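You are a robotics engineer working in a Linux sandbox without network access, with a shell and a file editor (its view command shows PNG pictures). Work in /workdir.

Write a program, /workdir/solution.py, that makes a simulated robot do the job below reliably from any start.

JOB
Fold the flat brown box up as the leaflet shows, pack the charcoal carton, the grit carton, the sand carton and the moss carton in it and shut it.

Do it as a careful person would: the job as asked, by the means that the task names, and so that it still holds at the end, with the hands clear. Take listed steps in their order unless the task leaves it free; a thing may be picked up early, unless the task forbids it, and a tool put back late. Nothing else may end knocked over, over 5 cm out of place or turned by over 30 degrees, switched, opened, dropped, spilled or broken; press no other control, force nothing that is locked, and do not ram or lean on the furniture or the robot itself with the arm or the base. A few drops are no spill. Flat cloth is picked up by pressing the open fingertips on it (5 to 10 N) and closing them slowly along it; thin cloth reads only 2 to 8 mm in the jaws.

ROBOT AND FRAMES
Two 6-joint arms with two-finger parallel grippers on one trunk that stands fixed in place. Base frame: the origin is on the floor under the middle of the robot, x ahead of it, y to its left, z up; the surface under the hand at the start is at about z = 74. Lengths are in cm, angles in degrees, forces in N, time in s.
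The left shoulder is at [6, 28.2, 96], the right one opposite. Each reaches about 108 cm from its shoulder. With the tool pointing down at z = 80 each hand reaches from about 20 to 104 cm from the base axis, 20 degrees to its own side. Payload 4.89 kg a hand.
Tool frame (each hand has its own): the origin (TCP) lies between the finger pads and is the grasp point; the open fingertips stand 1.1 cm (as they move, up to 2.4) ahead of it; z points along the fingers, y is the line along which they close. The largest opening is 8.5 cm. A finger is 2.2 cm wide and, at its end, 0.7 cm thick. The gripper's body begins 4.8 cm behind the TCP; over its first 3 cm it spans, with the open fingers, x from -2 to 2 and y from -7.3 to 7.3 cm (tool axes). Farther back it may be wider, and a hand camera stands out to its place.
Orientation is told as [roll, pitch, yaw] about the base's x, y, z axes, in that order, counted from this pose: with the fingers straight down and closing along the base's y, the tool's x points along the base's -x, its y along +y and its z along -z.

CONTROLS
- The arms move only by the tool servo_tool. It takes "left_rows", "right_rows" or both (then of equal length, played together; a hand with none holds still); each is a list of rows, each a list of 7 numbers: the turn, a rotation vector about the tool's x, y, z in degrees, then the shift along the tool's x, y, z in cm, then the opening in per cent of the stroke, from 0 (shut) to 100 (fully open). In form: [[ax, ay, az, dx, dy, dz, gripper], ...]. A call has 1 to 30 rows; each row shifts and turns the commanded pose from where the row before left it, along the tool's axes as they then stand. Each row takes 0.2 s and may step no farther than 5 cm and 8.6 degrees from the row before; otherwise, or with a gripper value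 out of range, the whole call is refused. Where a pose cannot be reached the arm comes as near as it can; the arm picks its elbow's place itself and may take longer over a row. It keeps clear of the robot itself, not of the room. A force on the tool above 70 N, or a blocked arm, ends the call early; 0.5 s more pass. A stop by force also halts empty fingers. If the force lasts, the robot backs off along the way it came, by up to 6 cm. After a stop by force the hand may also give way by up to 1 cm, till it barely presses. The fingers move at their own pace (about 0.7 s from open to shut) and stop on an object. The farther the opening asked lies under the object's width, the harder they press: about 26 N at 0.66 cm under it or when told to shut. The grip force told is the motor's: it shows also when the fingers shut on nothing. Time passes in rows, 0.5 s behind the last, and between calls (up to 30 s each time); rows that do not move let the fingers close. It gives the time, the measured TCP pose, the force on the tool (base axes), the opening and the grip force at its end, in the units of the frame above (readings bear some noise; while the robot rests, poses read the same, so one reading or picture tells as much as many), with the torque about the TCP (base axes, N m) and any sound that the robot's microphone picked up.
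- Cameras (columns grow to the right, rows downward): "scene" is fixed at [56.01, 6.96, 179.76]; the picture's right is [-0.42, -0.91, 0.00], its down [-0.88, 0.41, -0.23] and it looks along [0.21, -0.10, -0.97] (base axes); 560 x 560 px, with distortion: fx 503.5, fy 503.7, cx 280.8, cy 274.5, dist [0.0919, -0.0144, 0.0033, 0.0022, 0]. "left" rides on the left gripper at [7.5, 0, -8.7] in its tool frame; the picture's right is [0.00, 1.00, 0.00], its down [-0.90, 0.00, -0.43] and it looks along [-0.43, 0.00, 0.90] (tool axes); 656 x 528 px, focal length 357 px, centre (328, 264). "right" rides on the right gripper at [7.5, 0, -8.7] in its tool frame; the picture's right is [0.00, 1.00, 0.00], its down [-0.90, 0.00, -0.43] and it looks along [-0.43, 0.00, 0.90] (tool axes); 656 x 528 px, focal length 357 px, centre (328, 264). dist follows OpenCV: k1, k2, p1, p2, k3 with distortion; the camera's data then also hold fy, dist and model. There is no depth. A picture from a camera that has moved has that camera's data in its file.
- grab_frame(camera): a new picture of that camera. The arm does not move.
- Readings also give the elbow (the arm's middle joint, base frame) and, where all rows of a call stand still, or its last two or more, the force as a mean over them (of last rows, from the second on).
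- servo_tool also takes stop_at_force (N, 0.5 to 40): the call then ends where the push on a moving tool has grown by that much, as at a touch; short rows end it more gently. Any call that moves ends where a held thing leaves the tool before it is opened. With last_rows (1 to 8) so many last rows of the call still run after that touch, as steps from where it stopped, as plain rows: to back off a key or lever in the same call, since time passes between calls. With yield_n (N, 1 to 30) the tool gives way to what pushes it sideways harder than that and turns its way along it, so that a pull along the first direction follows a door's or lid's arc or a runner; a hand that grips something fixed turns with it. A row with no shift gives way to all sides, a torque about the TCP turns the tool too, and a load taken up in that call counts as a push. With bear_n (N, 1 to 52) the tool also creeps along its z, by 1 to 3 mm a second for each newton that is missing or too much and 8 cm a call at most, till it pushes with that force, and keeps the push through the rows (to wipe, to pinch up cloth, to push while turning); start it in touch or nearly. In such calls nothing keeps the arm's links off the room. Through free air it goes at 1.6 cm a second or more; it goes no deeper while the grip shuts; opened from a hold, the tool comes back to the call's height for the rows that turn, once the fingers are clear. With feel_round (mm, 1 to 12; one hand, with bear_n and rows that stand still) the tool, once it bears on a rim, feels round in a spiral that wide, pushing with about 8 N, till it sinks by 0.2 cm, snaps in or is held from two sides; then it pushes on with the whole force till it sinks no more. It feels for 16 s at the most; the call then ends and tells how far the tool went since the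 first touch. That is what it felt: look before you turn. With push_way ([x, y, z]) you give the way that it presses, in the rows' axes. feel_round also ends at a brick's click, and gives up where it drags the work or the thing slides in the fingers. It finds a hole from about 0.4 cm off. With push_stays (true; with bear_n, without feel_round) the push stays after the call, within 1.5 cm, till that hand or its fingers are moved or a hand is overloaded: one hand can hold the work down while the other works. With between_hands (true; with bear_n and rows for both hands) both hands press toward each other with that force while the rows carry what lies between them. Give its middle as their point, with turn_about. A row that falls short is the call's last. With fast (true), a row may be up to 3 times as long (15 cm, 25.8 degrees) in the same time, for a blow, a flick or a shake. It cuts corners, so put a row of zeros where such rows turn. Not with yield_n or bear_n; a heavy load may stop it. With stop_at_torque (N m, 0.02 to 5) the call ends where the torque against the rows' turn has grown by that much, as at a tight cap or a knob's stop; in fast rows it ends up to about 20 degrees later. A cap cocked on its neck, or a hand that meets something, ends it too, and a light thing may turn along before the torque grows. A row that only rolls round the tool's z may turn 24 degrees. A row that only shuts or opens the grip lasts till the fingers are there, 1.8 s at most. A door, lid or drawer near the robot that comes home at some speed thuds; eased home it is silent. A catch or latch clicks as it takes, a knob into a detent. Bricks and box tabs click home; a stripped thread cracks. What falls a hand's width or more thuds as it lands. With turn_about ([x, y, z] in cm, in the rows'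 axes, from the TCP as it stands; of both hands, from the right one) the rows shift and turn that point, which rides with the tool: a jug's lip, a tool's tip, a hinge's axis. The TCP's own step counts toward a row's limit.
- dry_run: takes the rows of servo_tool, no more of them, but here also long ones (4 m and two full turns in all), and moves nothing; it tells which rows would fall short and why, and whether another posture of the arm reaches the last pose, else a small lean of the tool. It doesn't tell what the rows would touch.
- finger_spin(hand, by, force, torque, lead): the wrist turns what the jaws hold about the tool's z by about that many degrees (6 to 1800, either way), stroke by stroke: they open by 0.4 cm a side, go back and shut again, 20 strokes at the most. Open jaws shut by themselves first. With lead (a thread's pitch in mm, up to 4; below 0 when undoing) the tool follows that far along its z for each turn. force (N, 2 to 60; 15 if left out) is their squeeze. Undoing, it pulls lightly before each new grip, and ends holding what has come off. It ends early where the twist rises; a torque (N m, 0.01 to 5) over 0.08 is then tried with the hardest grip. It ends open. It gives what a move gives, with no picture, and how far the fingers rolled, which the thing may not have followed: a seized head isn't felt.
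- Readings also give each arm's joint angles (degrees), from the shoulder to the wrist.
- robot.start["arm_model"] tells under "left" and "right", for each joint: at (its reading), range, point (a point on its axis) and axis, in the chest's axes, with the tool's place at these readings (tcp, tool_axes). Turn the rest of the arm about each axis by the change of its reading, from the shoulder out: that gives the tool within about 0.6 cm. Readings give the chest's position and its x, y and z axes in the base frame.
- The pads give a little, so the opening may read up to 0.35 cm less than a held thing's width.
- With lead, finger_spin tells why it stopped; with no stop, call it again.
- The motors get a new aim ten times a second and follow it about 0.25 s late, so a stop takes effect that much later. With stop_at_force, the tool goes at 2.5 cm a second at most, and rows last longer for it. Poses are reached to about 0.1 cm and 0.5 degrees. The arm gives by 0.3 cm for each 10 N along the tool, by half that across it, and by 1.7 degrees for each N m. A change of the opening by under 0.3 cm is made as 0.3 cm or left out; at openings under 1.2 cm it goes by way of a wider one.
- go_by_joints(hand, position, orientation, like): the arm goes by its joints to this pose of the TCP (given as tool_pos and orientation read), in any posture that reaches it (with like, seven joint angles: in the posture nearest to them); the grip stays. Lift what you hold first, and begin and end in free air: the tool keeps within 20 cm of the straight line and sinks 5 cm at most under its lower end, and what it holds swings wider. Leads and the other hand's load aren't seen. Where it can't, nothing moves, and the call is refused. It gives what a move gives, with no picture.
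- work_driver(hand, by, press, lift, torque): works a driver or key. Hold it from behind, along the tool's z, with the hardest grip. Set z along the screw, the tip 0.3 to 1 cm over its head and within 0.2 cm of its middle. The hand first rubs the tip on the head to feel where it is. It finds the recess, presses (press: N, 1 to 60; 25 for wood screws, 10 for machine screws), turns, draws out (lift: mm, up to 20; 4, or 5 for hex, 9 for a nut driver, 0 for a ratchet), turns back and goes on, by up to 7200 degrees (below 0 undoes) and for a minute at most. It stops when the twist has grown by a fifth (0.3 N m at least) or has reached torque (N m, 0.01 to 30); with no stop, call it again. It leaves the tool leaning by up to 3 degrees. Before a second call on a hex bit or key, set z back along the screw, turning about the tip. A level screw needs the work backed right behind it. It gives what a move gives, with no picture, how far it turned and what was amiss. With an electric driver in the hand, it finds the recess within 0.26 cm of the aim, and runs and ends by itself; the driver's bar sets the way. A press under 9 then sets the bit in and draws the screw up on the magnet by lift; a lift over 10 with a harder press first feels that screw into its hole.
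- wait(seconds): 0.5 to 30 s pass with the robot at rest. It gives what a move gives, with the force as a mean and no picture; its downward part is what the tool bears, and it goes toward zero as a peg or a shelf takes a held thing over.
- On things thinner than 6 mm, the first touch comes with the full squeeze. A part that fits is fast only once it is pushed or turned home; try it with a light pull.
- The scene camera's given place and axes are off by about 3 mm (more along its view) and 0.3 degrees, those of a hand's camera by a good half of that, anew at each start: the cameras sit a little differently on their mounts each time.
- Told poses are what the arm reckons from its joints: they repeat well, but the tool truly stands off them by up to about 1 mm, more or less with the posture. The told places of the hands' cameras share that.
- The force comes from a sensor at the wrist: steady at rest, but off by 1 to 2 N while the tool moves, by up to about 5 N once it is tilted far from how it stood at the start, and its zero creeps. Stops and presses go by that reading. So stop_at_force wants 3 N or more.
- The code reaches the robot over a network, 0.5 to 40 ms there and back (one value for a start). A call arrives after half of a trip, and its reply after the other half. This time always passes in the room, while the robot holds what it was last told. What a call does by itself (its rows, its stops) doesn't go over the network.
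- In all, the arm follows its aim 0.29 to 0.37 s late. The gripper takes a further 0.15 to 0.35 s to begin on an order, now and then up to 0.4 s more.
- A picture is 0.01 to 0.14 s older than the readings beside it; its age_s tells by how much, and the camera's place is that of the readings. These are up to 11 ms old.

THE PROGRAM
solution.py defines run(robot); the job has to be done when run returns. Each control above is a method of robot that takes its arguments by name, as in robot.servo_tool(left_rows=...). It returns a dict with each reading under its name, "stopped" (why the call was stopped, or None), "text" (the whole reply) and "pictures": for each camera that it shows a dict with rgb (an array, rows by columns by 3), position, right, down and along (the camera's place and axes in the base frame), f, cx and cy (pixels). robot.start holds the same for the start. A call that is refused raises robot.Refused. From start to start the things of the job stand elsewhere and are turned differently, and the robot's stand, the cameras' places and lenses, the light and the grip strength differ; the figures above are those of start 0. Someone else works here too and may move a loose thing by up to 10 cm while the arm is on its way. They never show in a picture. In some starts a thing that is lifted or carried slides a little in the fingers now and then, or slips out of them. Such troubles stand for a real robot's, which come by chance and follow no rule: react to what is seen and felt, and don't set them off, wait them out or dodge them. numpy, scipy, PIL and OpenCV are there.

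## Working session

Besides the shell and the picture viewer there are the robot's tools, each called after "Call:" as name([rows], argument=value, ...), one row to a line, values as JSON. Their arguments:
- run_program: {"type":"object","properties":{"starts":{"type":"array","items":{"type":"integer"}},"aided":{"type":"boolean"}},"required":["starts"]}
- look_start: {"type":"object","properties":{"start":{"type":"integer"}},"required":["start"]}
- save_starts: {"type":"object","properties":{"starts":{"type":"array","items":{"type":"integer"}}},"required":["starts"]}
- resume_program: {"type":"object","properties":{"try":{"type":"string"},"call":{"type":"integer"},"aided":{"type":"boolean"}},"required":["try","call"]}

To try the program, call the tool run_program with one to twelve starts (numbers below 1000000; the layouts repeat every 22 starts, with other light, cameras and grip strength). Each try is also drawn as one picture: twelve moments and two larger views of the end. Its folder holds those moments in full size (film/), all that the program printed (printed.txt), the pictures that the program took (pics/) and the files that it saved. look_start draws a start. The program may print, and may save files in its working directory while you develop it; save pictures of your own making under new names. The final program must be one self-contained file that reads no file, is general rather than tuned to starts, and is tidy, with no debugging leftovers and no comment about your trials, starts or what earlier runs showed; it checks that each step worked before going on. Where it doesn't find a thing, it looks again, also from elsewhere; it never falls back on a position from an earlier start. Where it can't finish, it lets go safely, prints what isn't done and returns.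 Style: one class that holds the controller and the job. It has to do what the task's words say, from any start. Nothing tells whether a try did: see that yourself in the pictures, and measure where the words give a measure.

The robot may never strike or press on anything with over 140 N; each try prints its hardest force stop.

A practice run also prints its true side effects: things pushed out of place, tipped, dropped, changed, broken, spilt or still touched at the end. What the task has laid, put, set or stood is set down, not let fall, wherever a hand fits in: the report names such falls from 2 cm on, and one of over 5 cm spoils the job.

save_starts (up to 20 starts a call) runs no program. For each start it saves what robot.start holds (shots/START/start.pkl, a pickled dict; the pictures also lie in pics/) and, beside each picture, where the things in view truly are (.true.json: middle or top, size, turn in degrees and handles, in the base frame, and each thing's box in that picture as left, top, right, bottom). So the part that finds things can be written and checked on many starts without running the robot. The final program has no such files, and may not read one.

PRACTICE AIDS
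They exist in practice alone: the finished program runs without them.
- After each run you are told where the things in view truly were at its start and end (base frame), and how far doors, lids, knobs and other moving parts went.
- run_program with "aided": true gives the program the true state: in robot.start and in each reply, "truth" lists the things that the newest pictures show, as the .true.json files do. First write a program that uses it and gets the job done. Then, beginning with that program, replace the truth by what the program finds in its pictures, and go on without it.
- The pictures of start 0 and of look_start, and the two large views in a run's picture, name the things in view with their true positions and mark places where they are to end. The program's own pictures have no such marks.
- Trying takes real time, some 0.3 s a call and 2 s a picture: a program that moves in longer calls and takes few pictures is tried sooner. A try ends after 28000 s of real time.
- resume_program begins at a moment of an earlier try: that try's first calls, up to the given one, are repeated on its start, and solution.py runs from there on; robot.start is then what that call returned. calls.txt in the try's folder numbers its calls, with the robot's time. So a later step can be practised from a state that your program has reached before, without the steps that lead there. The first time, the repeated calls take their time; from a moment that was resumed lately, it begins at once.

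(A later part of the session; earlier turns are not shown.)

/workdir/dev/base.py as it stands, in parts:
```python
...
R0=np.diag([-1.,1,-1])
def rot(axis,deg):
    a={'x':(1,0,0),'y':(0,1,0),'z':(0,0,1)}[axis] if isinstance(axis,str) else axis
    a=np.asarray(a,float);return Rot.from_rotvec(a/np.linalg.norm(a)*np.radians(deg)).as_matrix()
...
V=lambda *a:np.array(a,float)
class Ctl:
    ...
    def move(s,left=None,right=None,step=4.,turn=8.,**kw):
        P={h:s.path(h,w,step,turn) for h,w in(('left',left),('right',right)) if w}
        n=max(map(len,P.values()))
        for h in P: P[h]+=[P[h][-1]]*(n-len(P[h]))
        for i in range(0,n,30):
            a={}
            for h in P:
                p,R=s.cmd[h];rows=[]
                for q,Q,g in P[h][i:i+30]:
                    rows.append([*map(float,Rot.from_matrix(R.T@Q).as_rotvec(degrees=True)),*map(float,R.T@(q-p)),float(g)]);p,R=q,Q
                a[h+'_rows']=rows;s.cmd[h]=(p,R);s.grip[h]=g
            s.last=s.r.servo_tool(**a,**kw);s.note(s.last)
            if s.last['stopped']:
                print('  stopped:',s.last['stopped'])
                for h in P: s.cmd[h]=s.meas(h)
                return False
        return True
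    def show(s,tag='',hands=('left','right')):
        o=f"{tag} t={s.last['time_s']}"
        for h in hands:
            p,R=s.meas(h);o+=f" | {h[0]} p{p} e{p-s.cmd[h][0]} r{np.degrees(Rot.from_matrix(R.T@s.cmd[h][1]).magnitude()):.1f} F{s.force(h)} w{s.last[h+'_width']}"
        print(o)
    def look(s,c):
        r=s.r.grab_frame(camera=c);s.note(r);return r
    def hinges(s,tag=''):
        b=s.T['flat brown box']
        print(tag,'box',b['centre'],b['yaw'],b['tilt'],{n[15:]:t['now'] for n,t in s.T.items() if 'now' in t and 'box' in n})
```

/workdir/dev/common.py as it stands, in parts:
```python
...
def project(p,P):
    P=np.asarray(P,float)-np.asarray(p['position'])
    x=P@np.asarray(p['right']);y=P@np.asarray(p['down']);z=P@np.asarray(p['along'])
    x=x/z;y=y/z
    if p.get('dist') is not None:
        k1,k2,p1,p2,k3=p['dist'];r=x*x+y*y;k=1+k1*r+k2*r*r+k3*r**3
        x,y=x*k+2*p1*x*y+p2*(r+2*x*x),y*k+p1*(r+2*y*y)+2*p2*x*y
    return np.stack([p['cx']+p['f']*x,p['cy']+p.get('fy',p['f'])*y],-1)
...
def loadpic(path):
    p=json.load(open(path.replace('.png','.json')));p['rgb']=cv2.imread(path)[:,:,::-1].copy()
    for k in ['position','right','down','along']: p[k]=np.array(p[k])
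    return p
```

```bash
cd /workdir; ls runs/003_start0 runs/003_start0/pics; head -c 4000 runs/003_start0/printed.txt | cut -c1-420; grep -E "^touch" runs/003_start0/printed.txt; head -5 runs/003_start0/calls.txt | cut -c1-200
```

```text
runs/003_start0:
calls.txt
film
film.png
pics
printed.txt
solution.py

runs/003_start0/pics:
000_left.json
000_left.png
000_right.json
000_right.png
000_scene.json
000_scene.png
002_right.json
002_right.png
005_right.json
005_right.png
006_left.json
006_left.png
008_right.json
008_right.png
011_right.json
011_right.png
<class 'list'> ['Refused', 'start']
time_s: 2.3
left_tool_pos: [67.96, 28.45, 98.61]
left_orientation: [0.0, 0.0, 0.0]
left_force: [0.1, 0.0, -0.1]
left_wrist_torque: [0.01, -0.01, 0.01]
left_width: 8.52
left_grip_force: 0.1
left_joint angles: [0.1, 20.6, 0.0, 88.7, 109.4, 90.0, 0.2]
left_elbow: [21.01, 41.29, 135.8]
right_tool_pos: [87.95, -14.97, 101.99]
right_orientation: [-0.2, -34.7, -0.1]
right_force: [0.0, -0.7, -0.3]
right_wrist_torque: [0.06, -0.02, 0.07]
right_width: 8.52
right_grip_force: 0.2
right_joint angles: [11.2, 39.0, 0.0, 70.0, 143.2, 96.6, 9.3]
right_elbow: [32.11, -36.12, 128.99]
right joints allow a turn about the tool's z of: [160.0, -180.0]
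chest position: [-0.0, 0.0, 95.99]
chest axes: [[1.0, 0.0001, -0.0001], [-0.0001, 1.0, -0.0001], [0.0001, 0.0001, 1.0]] dict_keys(['stopped', 'text', 'time_s', 'left_tool_pos', 'left_orientation', 'left_force', 'left_wrist_torque', 'left_width', 'left_grip_force', 'left_joint angles', 'left_elbow', 'right_tool_pos', 'right_orientation', 'right_force', 'right_wrist_torque', 'right_width', 'right_grip_force', 'right_joint angles', 'right_elbow', "right 
a t=2.3 | l p[67.96 28.45 98.61] e[ 0.01  0.03 -0.01] r0.0 F[ 0.1  0.  -0.1] w8.52 | r p[ 87.95 -14.97 101.99] e[-0.05  0.03 -0.01] r0.4 F[ 0.  -0.7 -0.3] w8.52
dict_keys(['stopped', 'text', 'taken', 'truth', 'pictures']) taken ['flat brown box', 'charcoal carton', 'flat brown box inside', 'grit carton', 'sand carton', 'moss carton', 'corner post', 'finial', 'finial', 'finial', 'finial', 'corner post', 'flat brown box left side', 'corner
touch 100 t=19.7 | r p[ 66.05 -28.12  75.06] e[0. 0. 0.] r0.0 F[-0.1  0.3  0.8] w8.52
touch 70 t=25.2 | r p[ 65.95 -27.94  75.88] e[0. 0. 0.] r0.0 F[-0.4 -0.3  0.6] w5.92
touch 40 t=30.2 | r p[ 66.03 -27.98  76.3 ] e[0. 0. 0.] r0.0 F[-0.4 -0.1  0.3] w3.4
touch 20 t=34.9 | r p[ 66.02 -27.96  76.38] e[0. 0. 0.] r0.0 F[-0.2  0.1  0.9] w1.72
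touch 0 t=39.9 | r p[ 65.97 -28.08  76.38] e[0. 0. 0.] r0.0 F[-0.5 -0.4  1. ] w0.0
1 2.3 s servo_tool
2 2.4 s grab_frame
3 5.4 s servo_tool
4 5.4 s grab_frame
5 5.4 s grab_frame
```

```bash
cd /workdir && cat > dev/mont.py <<'E'
import sys,cv2,numpy as np
# mont.py out cols scale files...
out,cols,sc=sys.argv[1],int(sys.argv[2]),float(sys.argv[3])
ims=[]
for f in sys.argv[4:]:
    im=cv2.resize(cv2.imread(f),None,fx=sc,fy=sc,interpolation=cv2.INTER_AREA if sc<1 else cv2.INTER_CUBIC)
    cv2.putText(im,f.split('/')[-1][:-4],(4,16),0,.5,(0,0,255),1);ims.append(im)
H=max(i.shape[0] for i in ims);W=max(i.shape[1] for i in ims)
ims=[cv2.copyMakeBorder(i,0,H-i.shape[0],0,W-i.shape[1],0) for i in ims]
while len(ims)%cols: ims.append(ims[0]*0)
cv2.imwrite(out,np.vstack([np.hstack(ims[i:i+cols]) for i in range(0,len(ims),cols)]))
E
cd runs/003_start0/pics; python3 -c "
import cv2
im=cv2.imread('002_right.png');cv2.imwrite('/workdir/dev/a.png',cv2.resize(im[::-1,::-1],None,fx=2,fy=2,interpolation=cv2.INTER_CUBIC))"; python3 /workdir/dev/mont.py /workdir/dev/b.png 2 1.2 005_right.png 006_left.png 008_right.png 011_right.png; ls ../film
```

```text
00_0s.png
01_5s.png
02_5s.png
03_11s.png
04_16s.png
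05_23s.png
06_23s.png
07_28s.png
08_35s.png
09_41s.png
10_41s.png
11_46s.png
```

View /workdir/dev/a.png

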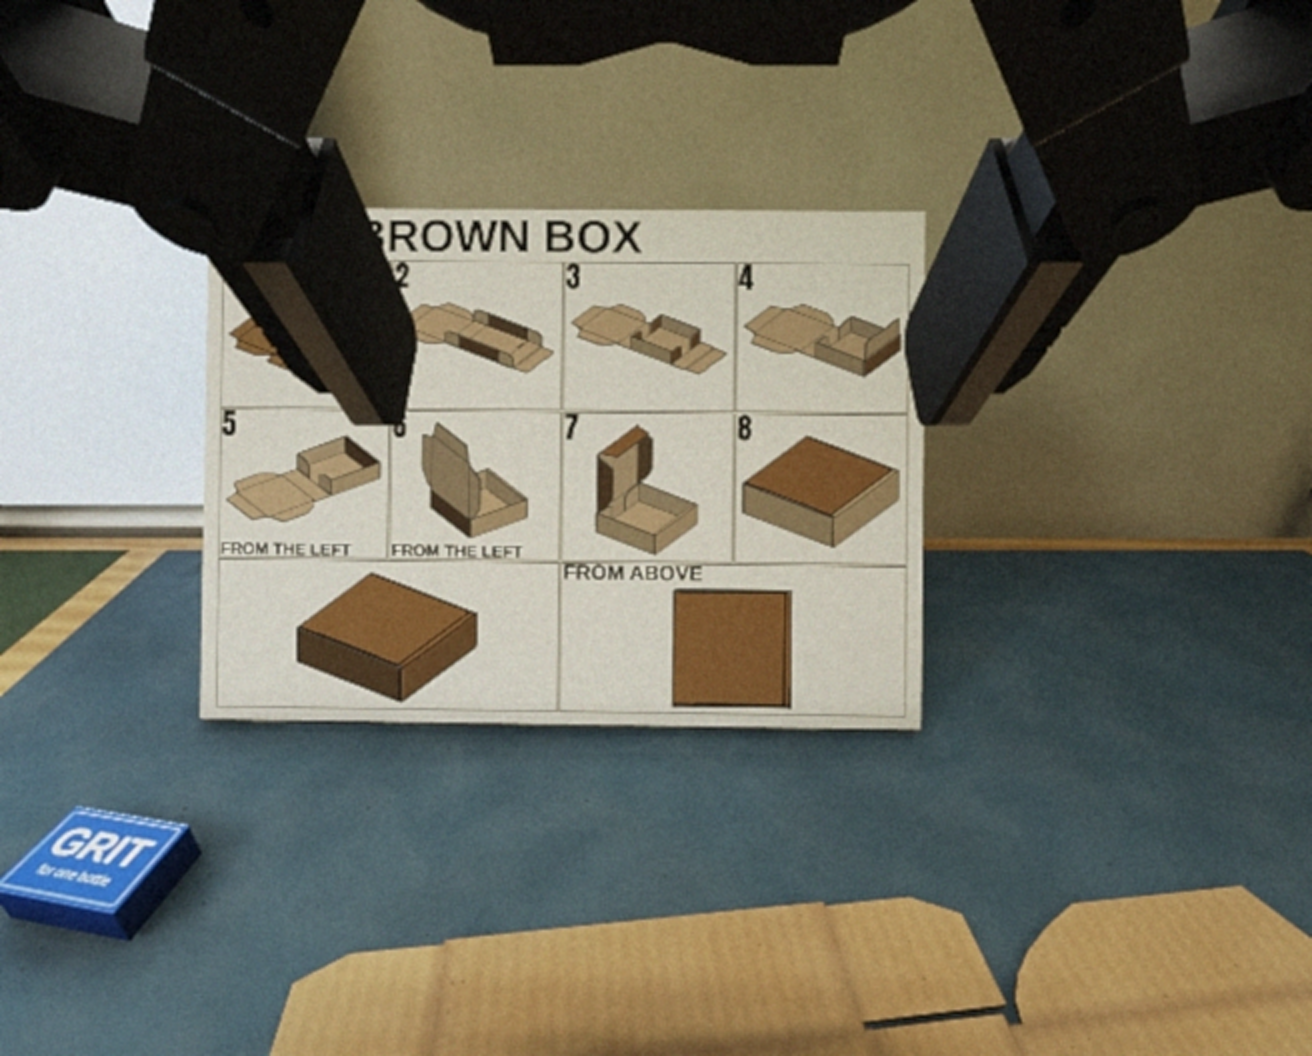

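View /workdir/dev/b.png

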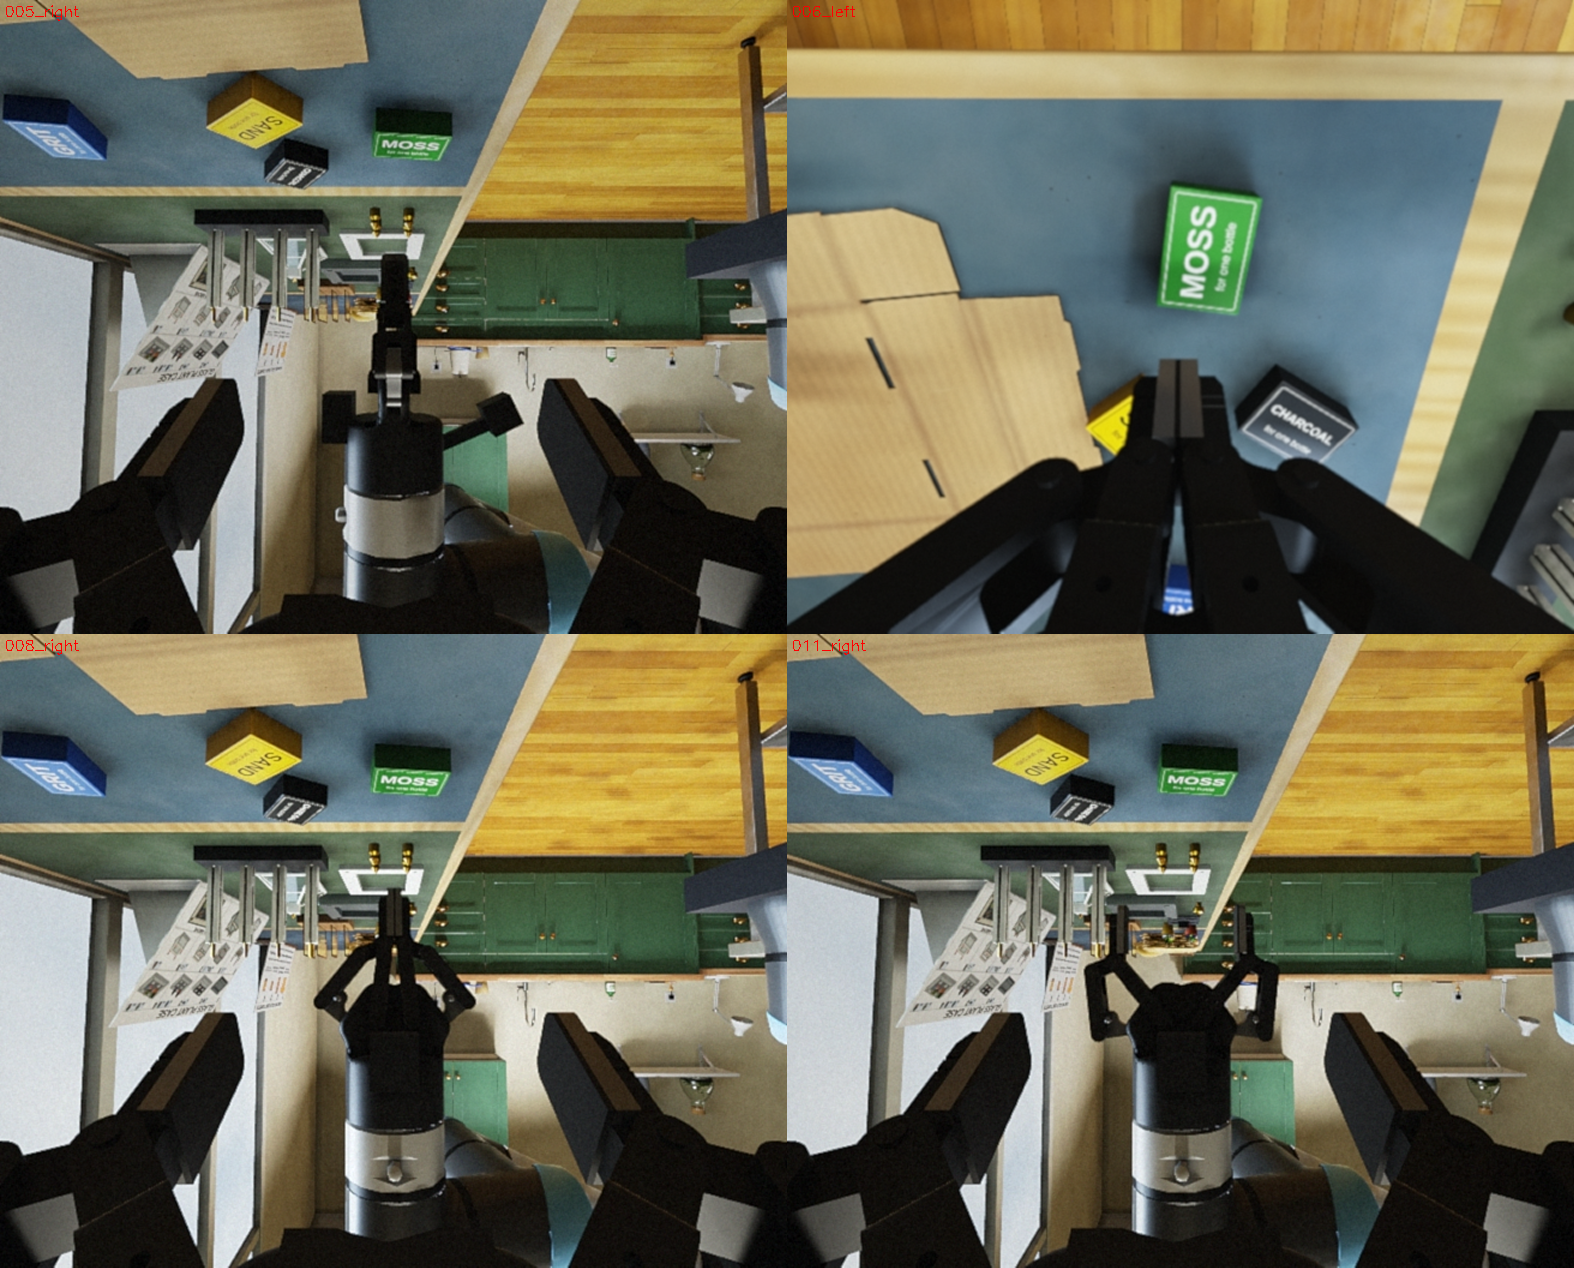

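```bash
cd /workdir/dev && python3 -c "
from common import *
ims=[]
for n in ['005','008','011']:
    p=loadpic(f'../runs/003_start0/pics/{n}_right.png')
    a=np.arange(-12,12,.04) if n=='005' else np.arange(-8,8,.04);z=np.arange(26,-4,-.04)
    A,Z=np.meshgrid(a,z)
    P=np.stack([70+A,10+0*A,88+Z],-1)
    q=project(p,P).astype(np.float32)
    im=cv2.remap(p['rgb'],q[...,0],q[...,1],cv2.INTER_CUBIC)[:,:,::-1]
    im=((im/255.)**.5*255).astype(np.uint8)
    for k in range(-12,27):
        for j in range(-12,13):
            cv2.circle(im,(int((j-a[0])/.04),int((26-k)/.04)),2 if (k%5==0 and j%5==0) else 1,(0,0,255) if (k%5==0 and j%5==0) else (255,255,0),-1)
    ims.append(im)
cv2.imwrite('a.png',np.hstack(ims))
"
cat > e2.py <<'E'
def run(robot):
    c=Ctl(robot)
    b=c.T['flat brown box'];B=rot('z',b['yaw']-180);C=V(*b['centre'][:2],74)
    W=lambda u,v,z:C+B@V(u,v,z)
    TIP=2.38
    # left holds the floor, leaning towards +v
    RL=B@rot('x',-35)@rot('z',-90)@R0
    hp=W(0,2,.3)-RL@V(1.1,0,TIP)
    RR=B@rot('z',90)@R0   # closing along u, camera at -v
    def rp(u,z,R=RR): return W(u,-3,z)-R@V(0,-.75,TIP)
    c.move(left=[(hp+V(0,0,15),RL,0),(hp+V(0,0,1),)],right=[(rp(-15,15),RR,0),(rp(-15,1),)])
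    c.show('pre')
    c.move(left=[(hp-V(0,0,1),)],step=.3,stop_at_force=4);c.show('lt');print(hp)
    c.move(left=[(c.cmd['left'][0]-V(0,0,.6),)]*2);c.show('lp')
    c.move(right=[(rp(-15,-1),)],step=.3,stop_at_force=4);c.show('rt')
    dz=c.cmd['right'][0][2]-rp(-15,0)[2];print('dz',dz)
    c.move(right=[(rp(-14.3,dz+.06),)]*2);c.show('r0')
    for u in (-14,-13.9,-13.8,-13.7):
        c.move(right=[(rp(u,dz+.06),)]*3);c.show('u %s'%u,['right'])
    for a in (10,20,30,45,60,75,90):
        r=5.3-.25
        c.move(right=[(rp(-8.65-r*np.cos(np.radians(x)),dz+.06+r*np.sin(np.radians(x))*(1 if x<=45 else np.sin(np.pi/4)/np.sin(np.radians(x)))),) for x in (a-7,a-3,a,a,a)]);c.show('a %s'%a)
        c.look('left');c.hinges()
    c.move(right=[(rp(-15,3.6),)],step=1);c.look('left');c.hinges('free')
    robot.wait(seconds=10);c.look('left');c.hinges('10s');c.look('scene');c.hinges('10s')
E
cat base.py e2.py > ../solution.py
```

```text
(no output)
```

View /workdir/dev/a.png

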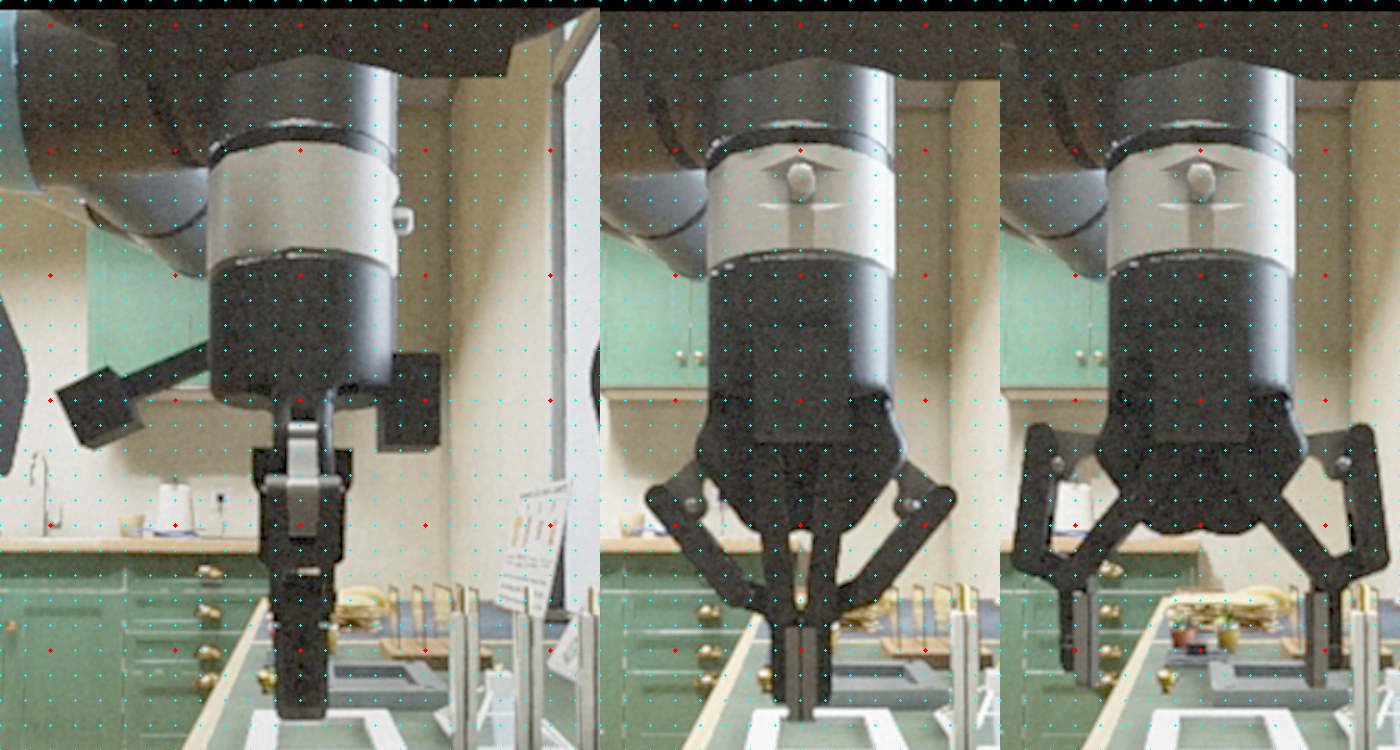

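Call:
run_program(starts=[17], aided=true)

```text
start 17: the program ran to its end; ended at 39 s after 28 calls; force stops 0; side effects: kit box is still touched; picture: runs/004_start17/film.png
truly, at the start (base frame, cm): flat brown box middle [80.2, -7.4, 74.2], turned 174.0 degrees; charcoal carton middle [66.6, 17.3, 75.0], turned 89.0 degrees; flat brown box inside top [80.2, -7.6, 74.3], turned 174.0 degrees; grit carton middle [83.5, 19.6, 75.0], turned -45.0 degrees; sand carton middle [81.2, 35.5, 75.0], turned -126.0 degrees; moss carton middle [99.5, 21.7, 75.0], turned -151.0 degrees; corner post middle [81.8, 46.5, 81.9], turned -90.0 degrees; finial middle [68.2, 43.4, 75.4], turned -90.0 degrees; flat brown box right back ear middle [67.8, -17.5, 74.2], turned to -0.0 degrees (shut 90.0, open 0.0); finial middle [72.8, 43.4, 75.4], turned -90.0 degrees; corner post middle [86.4, 46.5, 81.9], turned -90.0 degrees; finial middle [68.2, 48.0, 75.4], turned -90.0 degrees; finial middle [72.8, 48.0, 75.4], turned -90.0 degrees; flat brown box right side middle [68.9, -6.3, 74.2], turned to -0.0 degrees (shut 90.0, open 0.0); flat brown box right lid wing middle [67.8, -28.8, 74.1], turned to -0.0 degrees (shut 90.0, open 0.0); corner post middle [91.0, 46.5, 81.9], turned -90.0 degrees
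truly, at the end (base frame, cm): flat brown box middle [80.3, -7.4, 74.1], turned 174.0 degrees; charcoal carton middle [66.6, 17.3, 75.0], turned 89.0 degrees; flat brown box inside top [80.3, -7.6, 74.3], turned 174.0 degrees; grit carton middle [83.5, 19.6, 75.0], turned -45.0 degrees; sand carton middle [81.2, 35.5, 75.0], turned -126.0 degrees; moss carton middle [99.5, 21.7, 75.0], turned -151.0 degrees; flat brown box right side middle [69.0, -6.3, 74.2], turned to 0.6 degrees (shut 90.0, open 0.0); flat brown box front wall middle [81.4, 3.8, 74.2], turned to 0.0 degrees (shut 90.0, open 0.0); flat brown box right back ear middle [67.9, -17.5, 74.2], turned to 0.0 degrees (shut 90.0, open 0.0); flat brown box left side middle [91.5, -8.6, 74.2], turned to 0.0 degrees (shut 90.0, open 0.0); flat brown box wall top middle [81.7, 6.8, 74.2], turned to -0.0 degrees (shut 90.0, open 0.0); flat brown box back wall middle [79.1, -18.7, 74.1], turned to 0.0 degrees (shut 90.0, open 0.0); flat brown box right front ear middle [70.2, 4.9, 74.2], turned to 0.0 degrees (shut 90.0, open 0.0); flat brown box left front ear middle [92.7, 2.6, 74.2], turned to 0.0 degrees (shut 90.0, open 0.0); flat brown box inner wall middle [82.0, 9.7, 74.2], turned to -0.0 degrees (shut 90.0, open 0.0); flat brown box left back ear middle [90.4, -19.8, 74.2], turned to 0.0 degrees (shut 90.0, open 0.0)
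truly, parts that move: flat brown box right back ear turns from 90 (shut) to 0 (open) degrees: -0 at the start, -0 to -0 on the way, 0 at the end; flat brown box right side turns from 90 (shut) to 0 (open) degrees: -0 at the start, -0 to 0.6 on the way, 0.6 at the end; flat brown box right lid wing turns from 90 (shut) to 0 (open) degrees: -0 at the start, -0 to -0 on the way, -0 at the end; flat brown box front wall turns from 90 (shut) to 0 (open) degrees: 0 at the start, 0 to 0 on the way, 0 at the end; flat brown box left side turns from 90 (shut) to 0 (open) degrees: -0 at the start, -0 to -0 on the way, 0 at the end; flat brown box wall top turns from 90 (shut) to 0 (open) degrees: -0 at the start, -0 to -0 on the way, -0 at the end; flat brown box back wall turns from 90 (shut) to 0 (open) degrees: -0.1 at the start, -0.1 to 0 on the way, 0 at the end; flat brown box right front ear turns from 90 (shut) to 0 (open) degrees: 0 at the start, 0 to 0 on the way, 0 at the end
wall': -0.0, 'left back ear': 0.0}
a 45 t=21.6 | l p[80.48 -4.93 76.88] e[0.   0.02 0.6 ] r0.2 F[ 0.  -0.8  1.9] w0.0 | r p[67.09 -9.03 79.96] e[ 0.1  -0.   -0.04] r0.0 F[ 0.2 -0.5  0. ] w0.0
 box [80.3, -7.4, 74.1] 174.0 0 {'right back ear': 0.0, 'right side': 0.6, 'right lid wing': -0.0, 'front wall': 0.0, 'left side': 0.0, 'wall top': -0.0, 'back wall': 0.0, 'right front ear': 0.0, 'left front ear': 0.0, 'inner wall': -0.0, 'left back ear': 0.0}
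a 60 t=23.3 | l p[80.48 -4.93 76.88] e[0.   0.02 0.6 ] r0.2 F[ 0.2 -0.6  1.8] w0.0 | r p[68.07 -9.15 79.95] e[ 0.04 -0.01 -0.05] r0.0 F[-0.7 -0.8  0.1] w0.0
 box [80.3, -7.4, 74.1] 174.0 0 {'right back ear': 0.0, 'right side': 0.6, 'right lid wing': -0.0, 'front wall': 0.0, 'left side': 0.0, 'wall top': -0.0, 'back wall': 0.0, 'right front ear': 0.0, 'left front ear': 0.0, 'inner wall': -0.0, 'left back ear': 0.0}
a 75 t=25.0 | l p[80.48 -4.93 76.88] e[0.   0.02 0.6 ] r0.2 F[-0.2 -0.4  2. ] w0.0 | r p[69.27 -9.26 79.94] e[ 0.03  0.   -0.06] r0.0 F[ 0.  -1.4  0. ] w0.0
 box [80.3, -7.4, 74.1] 174.0 0 {'right back ear': 0.0, 'right side': 0.6, 'right lid wing': -0.0, 'front wall': 0.0, 'left side': 0.0, 'wall top': -0.0, 'back wall': 0.0, 'right front ear': 0.0, 'left front ear': 0.0, 'inner wall': -0.0, 'left back ear': 0.0}
a 90 t=26.7 | l p[80.48 -4.93 76.88] e[0.   0.02 0.6 ] r0.2 F[ 0.  -0.6  1.6] w0.0 | r p[70.61 -9.43 79.94] e[ 0.07 -0.03 -0.06] r0.0 F[-0.1 -1.   0. ] w0.0
 box [80.3, -7.4, 74.1] 174.0 0 {'right back ear': 0.0, 'right side': 0.6, 'right lid wing': -0.0, 'front wall': 0.0, 'left side': 0.0, 'wall top': -0.0, 'back wall': 0.0, 'right front ear': 0.0, 'left front ear': 0.0, 'inner wall': -0.0, 'left back ear': 0.0}
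free box [80.3, -7.4, 74.1] 174.0 0 {'right back ear': 0.0, 'right side': 0.6, 'right lid wing': -0.0, 'front wall': 0.0, 'left side': 0.0, 'wall top': -0.0, 'back wall': 0.0, 'right front ear': 0.0, 'left front ear': 0.0, 'inner wall': -0.0, 'left back ear': 0.0}
10s box [80.3, -7.4, 74.1] 174.0 0 {'right back ear': 0.0, 'right side': 0.6, 'right lid wing': -0.0, 'front wall': 0.0, 'left side': 0.0, 'wall top': -0.0, 'back wall': 0.0, 'right front ear': 0.0, 'left front ear': 0.0, 'inner wall': -0.0, 'left back ear': 0.0}
10s box [80.3, -7.4, 74.1] 174.0 0 {'right back ear': 0.0, 'right side': 0.6, 'right lid wing': -0.0, 'front wall': 0.0, 'left side': 0.0, 'wall top': -0.0, 'back wall': 0.0, 'right front ear': 0.0, 'left front ear': 0.0, 'inner wall': -0.0, 'left back ear': 0.0}
```

```bash
cd /workdir && head -20 runs/004_start17/printed.txt | cut -c1-200
```

```text
pre t=4.1 | l p[80.45 -4.94 77.91] e[-0.01  0.01  0.03] r0.2 F[ 0.4 -0.2  0.7] w0.0 | r p[64.22 -8.74 77.42] e[-0.   -0.    0.04] r0.1 F[ 0.2 -0.4  1. ] w0.0
  stopped: stopped in row 6 (left hand): the force on the tool changed by as much as was asked; the commanded pose now lies on the row's line, as far along as the tool got
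lt t=5.9 | l p[80.48 -4.95 76.88] e[0. 0. 0.] r0.0 F[-0.4 -1.   1.7] w0.0 | r p[64.21 -8.75 77.43] e[-0.01 -0.01  0.05] r0.1 F[ 0.1 -0.5  0.8] w0.0
[80.46 -4.95 76.88]
lp t=7.0 | l p[80.47 -4.94 76.85] e[-0.01  0.01  0.57] r0.2 F[-3.1 -0.1 11.8] w0.0 | r p[64.18 -8.75 77.45] e[-0.04 -0.01  0.07] r0.1 F[ 0.2 -0.3  0.6] w0.0
  stopped: stopped in row 6 (right hand): the force on the tool changed by as much as was asked; the commanded pose now lies on the row's line, as far along as the tool got
rt t=8.7 | l p[80.48 -4.94 76.88] e[0.   0.01 0.6 ] r0.2 F[ 0.2 -1.3  2.1] w0.0 | r p[64.14 -8.74 76.37] e[0. 0. 0.] r0.0 F[ 0.7 -0.4  0.6] w0.0
dz -0.009999999999990905
r0 t=9.8 | l p[80.47 -4.94 76.88] e[-0.01  0.01  0.6 ] r0.2 F[ 0.  -1.1  1.8] w0.0 | r p[64.99 -8.88 76.37] e[ 0.07 -0.07 -0.06] r0.0 F[-0.4  0.   0. ] w0.0
u -14 t=11.0 | r p[65.32 -8.81 76.39] e[ 0.1   0.03 -0.04] r0.0 F[-0.2 -0.5 -0.4] w0.0
u -13.9 t=12.3 | r p[65.32 -8.91 76.39] e[ 0.   -0.06 -0.04] r0.0 F[ 0.1 -0.6 -0.3] w0.0
u -13.8 t=13.6 | r p[65.44 -8.88 76.41] e[ 0.02 -0.02 -0.02] r0.1 F[-1.  -0.3  0.2] w0.0
u -13.7 t=14.9 | r p[65.54 -8.86 76.4 ] e[ 0.02  0.01 -0.03] r0.1 F[-1.3 -0.7  0.3] w0.0
a 10 t=16.6 | l p[80.48 -4.93 76.88] e[0.   0.02 0.6 ] r0.2 F[ 0.3 -0.6  1.7] w0.0 | r p[65.65 -8.94 77.24] e[ 0.06 -0.06 -0.07] r0.0 F[ 0.2 -0.7 -0.4] w0.0
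 box [80.3, -7.4, 74.1] 174.0 0 {'right back ear': 0.0, 'right side': 0.6, 'right lid wing': -0.0, 'front wall': 0.0, 'left side': 0.0, 'wall top': -0.0, 'back wall': 0.0, 'right front ear': 0.0, 'lef
a 20 t=18.3 | l p[80.48 -4.93 76.88] e[0.   0.02 0.6 ] r0.2 F[ 0.5 -0.6  1.8] w0.0 | r p[65.87 -8.89 78.12] e[ 0.05  0.01 -0.04] r0.0 F[-0.6 -0.1 -0.2] w0.0
 box [80.3, -7.4, 74.1] 174.0 0 {'right back ear': 0.0, 'right side': 0.6, 'right lid wing': -0.0, 'front wall': 0.0, 'left side': 0.0, 'wall top': -0.0, 'back wall': 0.0, 'right front ear': 0.0, 'lef
a 30 t=19.9 | l p[80.48 -4.93 76.88] e[0.   0.02 0.6 ] r0.2 F[ 0.3 -0.7  2. ] w0.0 | r p[66.24 -8.91 78.87] e[ 0.05  0.03 -0.08] r0.0 F[-0.2 -0.3 -0.5] w0.0
 box [80.3, -7.4, 74.1] 174.0 0 {'right back ear': 0.0, 'right side': 0.6, 'right lid wing': -0.0, 'front wall': 0.0, 'left side': 0.0, 'wall top': -0.0, 'back wall': 0.0, 'right front ear': 0.0, 'lef
a 45 t=21.6 | l p[80.48 -4.93 76.88] e[0.   0.02 0.6 ] r0.2 F[ 0.  -0.8  1.9] w0.0 | r p[67.09 -9.03 79.96] e[ 0.1  -0.   -0.04] r0.0 F[ 0.2 -0.5  0. ] w0.0
```

```bash
cd /workdir/dev && python3 - <<'E'
s=open('base.py').read()
s=s.replace("print('  stopped:',s.last['stopped'])","print('  stopped:',s.last['stopped']) if 'as much as was asked' not in s.last['stopped'] else None")
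s=s.replace("{n[15:]:t['now'] for n,t in s.T.items() if 'now' in t and 'box' in n})","' '.join(''.join(w[0] for w in n[15:].split()).upper()+'=%.0f'%t['now'] for n,t in sorted(s.T.items()) if 'now' in t and 'box' in n and abs(t['now'])>1))")
open('base.py','w').write(s)
E
cat > e2.py <<'E'
def run(robot):
    c=Ctl(robot)
    b=c.T['flat brown box'];B=rot('z',b['yaw']-180);C=V(*b['centre'][:2],74)
    W=lambda u,v,z:C+B@V(u,v,z)
    TIP=2.38
    # left holds the floor, leaning towards +v
    RL=B@rot('x',-35)@rot('z',-90)@R0
    hp=W(0,0,.3)-RL@V(1.1,0,TIP)
    RR=B@rot('z',90)@R0   # closing along u, camera at -v
    def rp(u,z,R=RR): return W(u,0,z)-R@V(0,-.7,TIP)
    c.move(left=[(hp+V(0,0,15),RL,0),(hp+V(0,0,.3),)],right=[(rp(-15,15),RR,0),(rp(-15,1),)])
    c.show('pre')
    c.move(left=[(None,)]*3,bear_n=25,push_stays=True);c.show('lt');print(c.last['text'].split('\n')[-1])
    c.move(right=[(rp(-15,-1),)],step=.3,stop_at_force=4);c.show('rt')
    dz=c.cmd['right'][0][2]-rp(-15,0)[2];print('dz',dz)
    c.move(right=[(rp(-14.3,dz+.06),)]*2);c.show('r0')
    for u in (-14,-13.8,-13.6,-13.5):
        c.move(right=[(rp(u,dz+.06),)]*3);c.show('u %s'%u,['right'])
    for a in (10,20,30,45,60,75,90):
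        r=5.3-.45
        c.move(right=[(rp(-8.65-r*np.cos(np.radians(x)),dz+.06+r*np.sin(np.radians(x))*(1 if x<=45 else np.sin(np.pi/4)/np.sin(np.radians(x)))),) for x in (a-7,a-3,a,a,a)]);c.show('a %s'%a)
        c.look('left');c.hinges()
    c.move(right=[(rp(-15,3.6),)],step=1);c.look('left');c.hinges('free')
    robot.wait(seconds=20);c.look('left');c.hinges('20s')
E
cat base.py e2.py > ../solution.py
```

```text
(no output)
```

Call:
run_program(starts=[17], aided=true)

```text
start 17: the program ran to its end; ended at 49 s after 26 calls; force stops 0; side effects: kit box is still touched; picture: runs/005_start17/film.png
truly, at the start (base frame, cm): flat brown box middle [80.2, -7.4, 74.2], turned 174.0 degrees; charcoal carton middle [66.6, 17.3, 75.0], turned 89.0 degrees; flat brown box inside top [80.2, -7.6, 74.3], turned 174.0 degrees; grit carton middle [83.5, 19.6, 75.0], turned -45.0 degrees; sand carton middle [81.2, 35.5, 75.0], turned -126.0 degrees; moss carton middle [99.5, 21.7, 75.0], turned -151.0 degrees; corner post middle [81.8, 46.5, 81.9], turned -90.0 degrees; finial middle [68.2, 43.4, 75.4], turned -90.0 degrees; flat brown box right back ear middle [67.8, -17.5, 74.2], turned to -0.0 degrees (shut 90.0, open 0.0); finial middle [72.8, 43.4, 75.4], turned -90.0 degrees; corner post middle [86.4, 46.5, 81.9], turned -90.0 degrees; finial middle [68.2, 48.0, 75.4], turned -90.0 degrees; finial middle [72.8, 48.0, 75.4], turned -90.0 degrees; flat brown box right side middle [68.9, -6.3, 74.2], turned to -0.0 degrees (shut 90.0, open 0.0); flat brown box right lid wing middle [67.8, -28.8, 74.1], turned to -0.0 degrees (shut 90.0, open 0.0); corner post middle [91.0, 46.5, 81.9], turned -90.0 degrees
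truly, at the end (base frame, cm): flat brown box middle [80.4, -8.1, 74.1], turned 174.0 degrees; charcoal carton middle [66.6, 17.3, 75.0], turned 89.0 degrees; flat brown box inside top [80.4, -8.3, 74.3], turned 174.0 degrees; grit carton middle [83.5, 19.6, 75.0], turned -45.0 degrees; sand carton middle [81.2, 35.5, 75.0], turned -126.0 degrees; moss carton middle [99.5, 21.7, 75.0], turned -151.0 degrees; flat brown box right side middle [69.2, -7.0, 74.2], turned to 0.3 degrees (shut 90.0, open 0.0); flat brown box front wall middle [81.6, 3.2, 74.1], turned to 0.0 degrees (shut 90.0, open 0.0); flat brown box left side middle [91.7, -9.2, 74.2], turned to 0.1 degrees (shut 90.0, open 0.0); flat brown box back wall middle [79.3, -19.4, 74.1], turned to 0.1 degrees (shut 90.0, open 0.0); flat brown box right front ear middle [70.3, 4.2, 74.2], turned to 0.0 degrees (shut 90.0, open 0.0); flat brown box right back ear middle [68.0, -18.2, 74.2], turned to 0.1 degrees (shut 90.0, open 0.0); flat brown box wall top middle [81.9, 6.1, 74.2], turned to -0.0 degrees (shut 90.0, open 0.0); flat brown box left front ear middle [92.8, 2.0, 74.2], turned to 0.0 degrees (shut 90.0, open 0.0); flat brown box left back ear middle [90.5, -20.4, 74.2], turned to 0.1 degrees (shut 90.0, open 0.0); flat brown box inner wall middle [82.2, 9.1, 74.2], turned to -0.0 degrees (shut 90.0, open 0.0)
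truly, parts that move: flat brown box right back ear turns from 90 (shut) to 0 (open) degrees: -0 at the start, -0 to 0.1 on the way, 0.1 at the end; flat brown box right side turns from 90 (shut) to 0 (open) degrees: -0 at the start, -0 to 6.8 on the way, 0.3 at the end; flat brown box right lid wing turns from 90 (shut) to 0 (open) degrees: -0 at the start, -0 to -0 on the way, -0 at the end; flat brown box front wall turns from 90 (shut) to 0 (open) degrees: 0 at the start, 0 to 0 on the way, 0 at the end; flat brown box left side turns from 90 (shut) to 0 (open) degrees: -0 at the start, -0 to 0.1 on the way, 0.1 at the end; flat brown box back wall turns from 90 (shut) to 0 (open) degrees: -0.1 at the start, -0.1 to 0.1 on the way, 0.1 at the end; flat brown box right front ear turns from 90 (shut) to 0 (open) degrees: 0 at the start, 0 to 0 on the way, 0 at the end; flat brown box wall top turns from 90 (shut) to 0 (open) degrees: -0 at the start, -0 to -0 on the way, -0 at the end
t=4.1 | l p[80.24 -6.92 77.18] e[-0.01  0.02 -0.  ] r0.2 F[ 0.4 -0.2  0.6] w0.0 | r p[64.55 -5.78 77.42] e[-0.04 -0.02  0.04] r0.3 F[ 0.7 -0.6  0.5] w0.0
lt t=5.4 | l p[80.37 -7.65 76.83] e[ 0.12 -0.71 -0.35] r0.7 F[-0.3  4.6 16.9] w0.0 | r p[64.53 -5.78 77.47] e[-0.06 -0.02  0.09] r0.3 F[ 0.6 -0.7  0.6] w0.0
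chest axes: [[1.0, 0.0, 0.0004], [0.0, 1.0, -0.0002], [-0.0004, 0.0002, 1.0]]
rt t=7.1 | l p[80.36 -7.67 76.83] e[ 0.11 -0.73 -0.35] r0.8 F[ 0.1  9.  22.8] w0.0 | r p[64.46 -5.68 76.37] e[0. 0. 0.] r0.0 F[-0.6 -0.6  0. ] w0.0
dz -0.009999999999990905
r0 t=8.2 | l p[80.36 -7.68 76.83] e[ 0.11 -0.74 -0.35] r0.8 F[-0.2  8.7 22.7] w0.0 | r p[65.3  -5.92 76.47] e[ 0.02 -0.09  0.04] r0.0 F[-0.1 -0.7  0.2] w0.0
u -14 t=9.5 | r p[65.67 -5.9  76.47] e[ 0.09 -0.04  0.04] r0.0 F[ 0.6 -0.7  0.4] w0.0
u -13.8 t=10.8 | r p[65.82 -5.95 76.4 ] e[ 0.04 -0.07 -0.03] r0.0 F[ 0.  -1.  -0.3] w0.0
u -13.6 t=13.0 | r p[66.07 -6.   76.44] e[ 0.09 -0.09  0.01] r0.0 F[-1.   0.2  1.3] w0.0
u -13.5 t=14.3 | r p[66.01 -5.98 76.4 ] e[-0.07 -0.06 -0.03] r0.2 F[-4.2 -0.8  2. ] w0.0
a 10 t=16.0 | l p[80.39 -7.79 76.8 ] e[ 0.14 -0.85 -0.38] r0.9 F[ 1.2  8.5 22.7] w0.0 | r p[66.12 -6.05 77.06] e[-0.03 -0.13 -0.21] r0.3 F[-4.1 -1.8 -1.9] w0.0
 box [80.4, -8.0, 74.1] 174.0 0 RS=7
a 20 t=17.7 | l p[80.39 -7.79 76.79] e[ 0.14 -0.85 -0.39] r1.0 F[ 0.7  7.2 24.2] w0.0 | r p[66.51 -5.99 78.05] e[ 0.14 -0.04 -0.04] r0.0 F[ 0.3 -0.6  0.3] w0.0
 box [80.4, -8.0, 74.1] 174.0 0 
a 30 t=19.4 | l p[80.39 -7.8  76.79] e[ 0.14 -0.86 -0.39] r1.0 F[ 0.6  7.1 24.4] w0.0 | r p[66.85 -6.1  78.83] e[ 0.13 -0.12 -0.03] r0.0 F[-0.4 -0.8  0.6] w0.0
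 box [80.4, -8.0, 74.1] 174.0 0 
a 45 t=21.1 | l p[80.39 -7.8  76.79] e[ 0.14 -0.86 -0.39] r1.0 F[ 0.7  6.9 24.2] w0.0 | r p[67.6  -6.17 79.86] e[ 0.11 -0.11  0.  ] r0.0 F[-0.4 -0.7 -0.5] w0.0
 box [80.4, -8.0, 74.1] 174.0 0 
a 60 t=22.7 | l p[80.39 -7.81 76.79] e[ 0.14 -0.87 -0.39] r1.0 F[ 0.5  6.7 24.3] w0.0 | r p[68.56 -6.25 79.84] e[ 0.07 -0.08 -0.02] r0.0 F[-0.3 -0.6  0.6] w0.0
 box [80.4, -8.1, 74.1] 174.0 0 
a 75 t=24.4 | l p[80.39 -7.81 76.79] e[ 0.14 -0.87 -0.39] r1.0 F[ 0.8  6.7 24.5] w0.0 | r p[69.74 -6.38 79.81] e[ 0.09 -0.09 -0.05] r0.0 F[-0.1 -0.6 -0.2] w0.0
 box [80.4, -8.1, 74.1] 174.0 0 
a 90 t=26.1 | l p[80.39 -7.82 76.79] e[ 0.14 -0.88 -0.39] r1.0 F[ 0.6  6.8 24.3] w0.0 | r p[71.03 -6.52 79.85] e[ 0.13 -0.1  -0.01] r0.0 F[ 0.  -0.2 -0.3] w0.0
 box [80.4, -8.1, 74.1] 174.0 0 
free box [80.4, -8.1, 74.1] 174.0 0 
20s box [80.4, -8.1, 74.1] 174.0 0
```

```bash
cd /workdir/dev && cat >> base.py <<'E'
_f=open('log.txt','w')
def print(*a):
    _f.write(' '.join(map(str,a))+'\n');_f.flush()
E
cat > e2.py <<'E'
def run(robot):
    c=Ctl(robot)
    b=c.T['flat brown box'];B=rot('z',b['yaw']-180);C=V(*b['centre'][:2],74)
    W=lambda u,v,z:C+B@V(u,v,z)
    TIP=2.38
    RL=B@rot('x',-35)@rot('z',-90)@R0
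    hp=W(0,0,.3)-RL@V(1.1,0,TIP)
    RR=B@rot('z',90)@R0   # closing along u, camera at -v
    def rp(u,z,R=RR): return W(u,0,z)-R@V(0,-.7,TIP)
    c.move(left=[(hp+V(0,0,15),RL,0),(hp+V(0,0,.3),)],right=[(rp(-15,15),RR,0),(rp(-15,1),)])
    c.move(left=[(None,)]*5,bear_n=35,push_stays=True,push_way=list(RL.T@V(0,0,-1)));c.show('lt')
    c.move(right=[(rp(-15,-1),)],step=.3,stop_at_force=4);c.show('rt')
    dz=c.cmd['right'][0][2]-rp(-15,0)[2];print('dz',dz)
    c.move(right=[(rp(-14.3,dz+.04),)]*2);c.show('r0')
    for u in (-13.8,-13.6,-13.4):
        c.move(right=[(rp(u,dz+.04),)]*2);c.show('u %s'%u)
    r=5.3-.6
    arc=lambda x:(rp(-8.65-r*np.cos(np.radians(x)),dz+.04+r*np.sin(np.radians(x))),)
    for a in (20,40,55):
        c.move(right=[arc(x) for x in (a-15,a-10,a-5,a,a)]);c.show('a %s'%a)
        c.look('left');c.hinges()
    c.move(right=[(rp(-15,3.8),)],step=1);c.look('left');c.hinges('free')
    for a in (60,90,110,130):
        z=3.5 if a>=90 else 2.5
        z=min(z,2.5) if a>110 else z
        c.move(right=[(rp(-15,.5),),(rp(-13,.6),),(rp(-11,2),),(rp(-8.65-z/np.tan(np.radians(a))-.15,z),),(None,),(None,)],step=.5);c.show('a %s'%a);print(c.last['right_wrist_torque'])
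        c.look('left');c.hinges('held')
        c.move(right=[(rp(-15,z),),(None,),(None,)],step=1);c.show('',['right']);c.look('left');c.hinges('free')
    robot.wait(seconds=20);c.look('left');c.hinges('20s')
E
cat base.py e2.py > ../solution.py
```

```text
(no output)
```

Call:
run_program(starts=[17], aided=true)

```text
start 17: the program ran to its end; ended at 72 s after 33 calls; force stops 0; side effects: kit box is still touched; picture: runs/006_start17/film.png
truly, at the start (base frame, cm): flat brown box middle [80.2, -7.4, 74.2], turned 174.0 degrees; charcoal carton middle [66.6, 17.3, 75.0], turned 89.0 degrees; flat brown box inside top [80.2, -7.6, 74.3], turned 174.0 degrees; grit carton middle [83.5, 19.6, 75.0], turned -45.0 degrees; sand carton middle [81.2, 35.5, 75.0], turned -126.0 degrees; moss carton middle [99.5, 21.7, 75.0], turned -151.0 degrees; corner post middle [81.8, 46.5, 81.9], turned -90.0 degrees; finial middle [68.2, 43.4, 75.4], turned -90.0 degrees; flat brown box right back ear middle [67.8, -17.5, 74.2], turned to -0.0 degrees (shut 90.0, open 0.0); finial middle [72.8, 43.4, 75.4], turned -90.0 degrees; corner post middle [86.4, 46.5, 81.9], turned -90.0 degrees; finial middle [68.2, 48.0, 75.4], turned -90.0 degrees; finial middle [72.8, 48.0, 75.4], turned -90.0 degrees; flat brown box right side middle [68.9, -6.3, 74.2], turned to -0.0 degrees (shut 90.0, open 0.0); flat brown box right lid wing middle [67.8, -28.8, 74.1], turned to -0.0 degrees (shut 90.0, open 0.0); corner post middle [91.0, 46.5, 81.9], turned -90.0 degrees
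truly, at the end (base frame, cm): flat brown box middle [80.8, -7.5, 74.1], turned 174.0 degrees; charcoal carton middle [66.6, 17.3, 75.0], turned 89.0 degrees; flat brown box inside top [80.7, -7.6, 74.3], turned 174.0 degrees; grit carton middle [83.5, 19.6, 75.0], turned -45.0 degrees; sand carton middle [81.2, 35.5, 75.0], turned -126.0 degrees; moss carton middle [99.5, 21.7, 75.0], turned -151.0 degrees; flat brown box right side middle [70.9, -6.4, 76.5], turned to 62.7 degrees (shut 90.0, open 0.0); flat brown box front wall middle [81.9, 3.8, 74.2], turned to 0.1 degrees (shut 90.0, open 0.0); flat brown box left side middle [92.0, -8.6, 74.2], turned to 0.1 degrees (shut 90.0, open 0.0); flat brown box back wall middle [79.6, -18.7, 74.1], turned to 0.1 degrees (shut 90.0, open 0.0); flat brown box right back ear middle [69.8, -17.6, 76.5], turned to 0.1 degrees (shut 90.0, open 0.0); flat brown box right front ear middle [72.1, 4.8, 76.5], turned to 0.0 degrees (shut 90.0, open 0.0); flat brown box wall top middle [82.3, 6.8, 74.2], turned to -0.0 degrees (shut 90.0, open 0.0); flat brown box left front ear middle [93.2, 2.6, 74.2], turned to 0.0 degrees (shut 90.0, open 0.0); flat brown box left back ear middle [90.8, -19.8, 74.2], turned to 0.1 degrees (shut 90.0, open 0.0); flat brown box inner wall middle [82.6, 9.7, 74.2], turned to -0.0 degrees (shut 90.0, open 0.0)
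truly, parts that move: flat brown box right back ear turns from 90 (shut) to 0 (open) degrees: -0 at the start, -0 to 0.1 on the way, 0.1 at the end; flat brown box right side turns from 90 (shut) to 0 (open) degrees: -0 at the start, -0 to 123.7 on the way, 62.7 at the end; flat brown box right lid wing turns from 90 (shut) to 0 (open) degrees: -0 at the start, -0 to -0 on the way, -0 at the end; flat brown box front wall turns from 90 (shut) to 0 (open) degrees: 0 at the start, 0 to 0.1 on the way, 0.1 at the end; flat brown box left side turns from 90 (shut) to 0 (open) degrees: -0 at the start, -0 to 0.1 on the way, 0.1 at the end; flat brown box back wall turns from 90 (shut) to 0 (open) degrees: -0.1 at the start, -0.1 to 0.1 on the way, 0.1 at the end; flat brown box right front ear turns from 90 (shut) to 0 (open) degrees: 0 at the start, 0 to 0 on the way, 0 at the end; flat brown box wall top turns from 90 (shut) to 0 (open) degrees: -0 at the start, -0 to -0 on the way, -0 at the end
```

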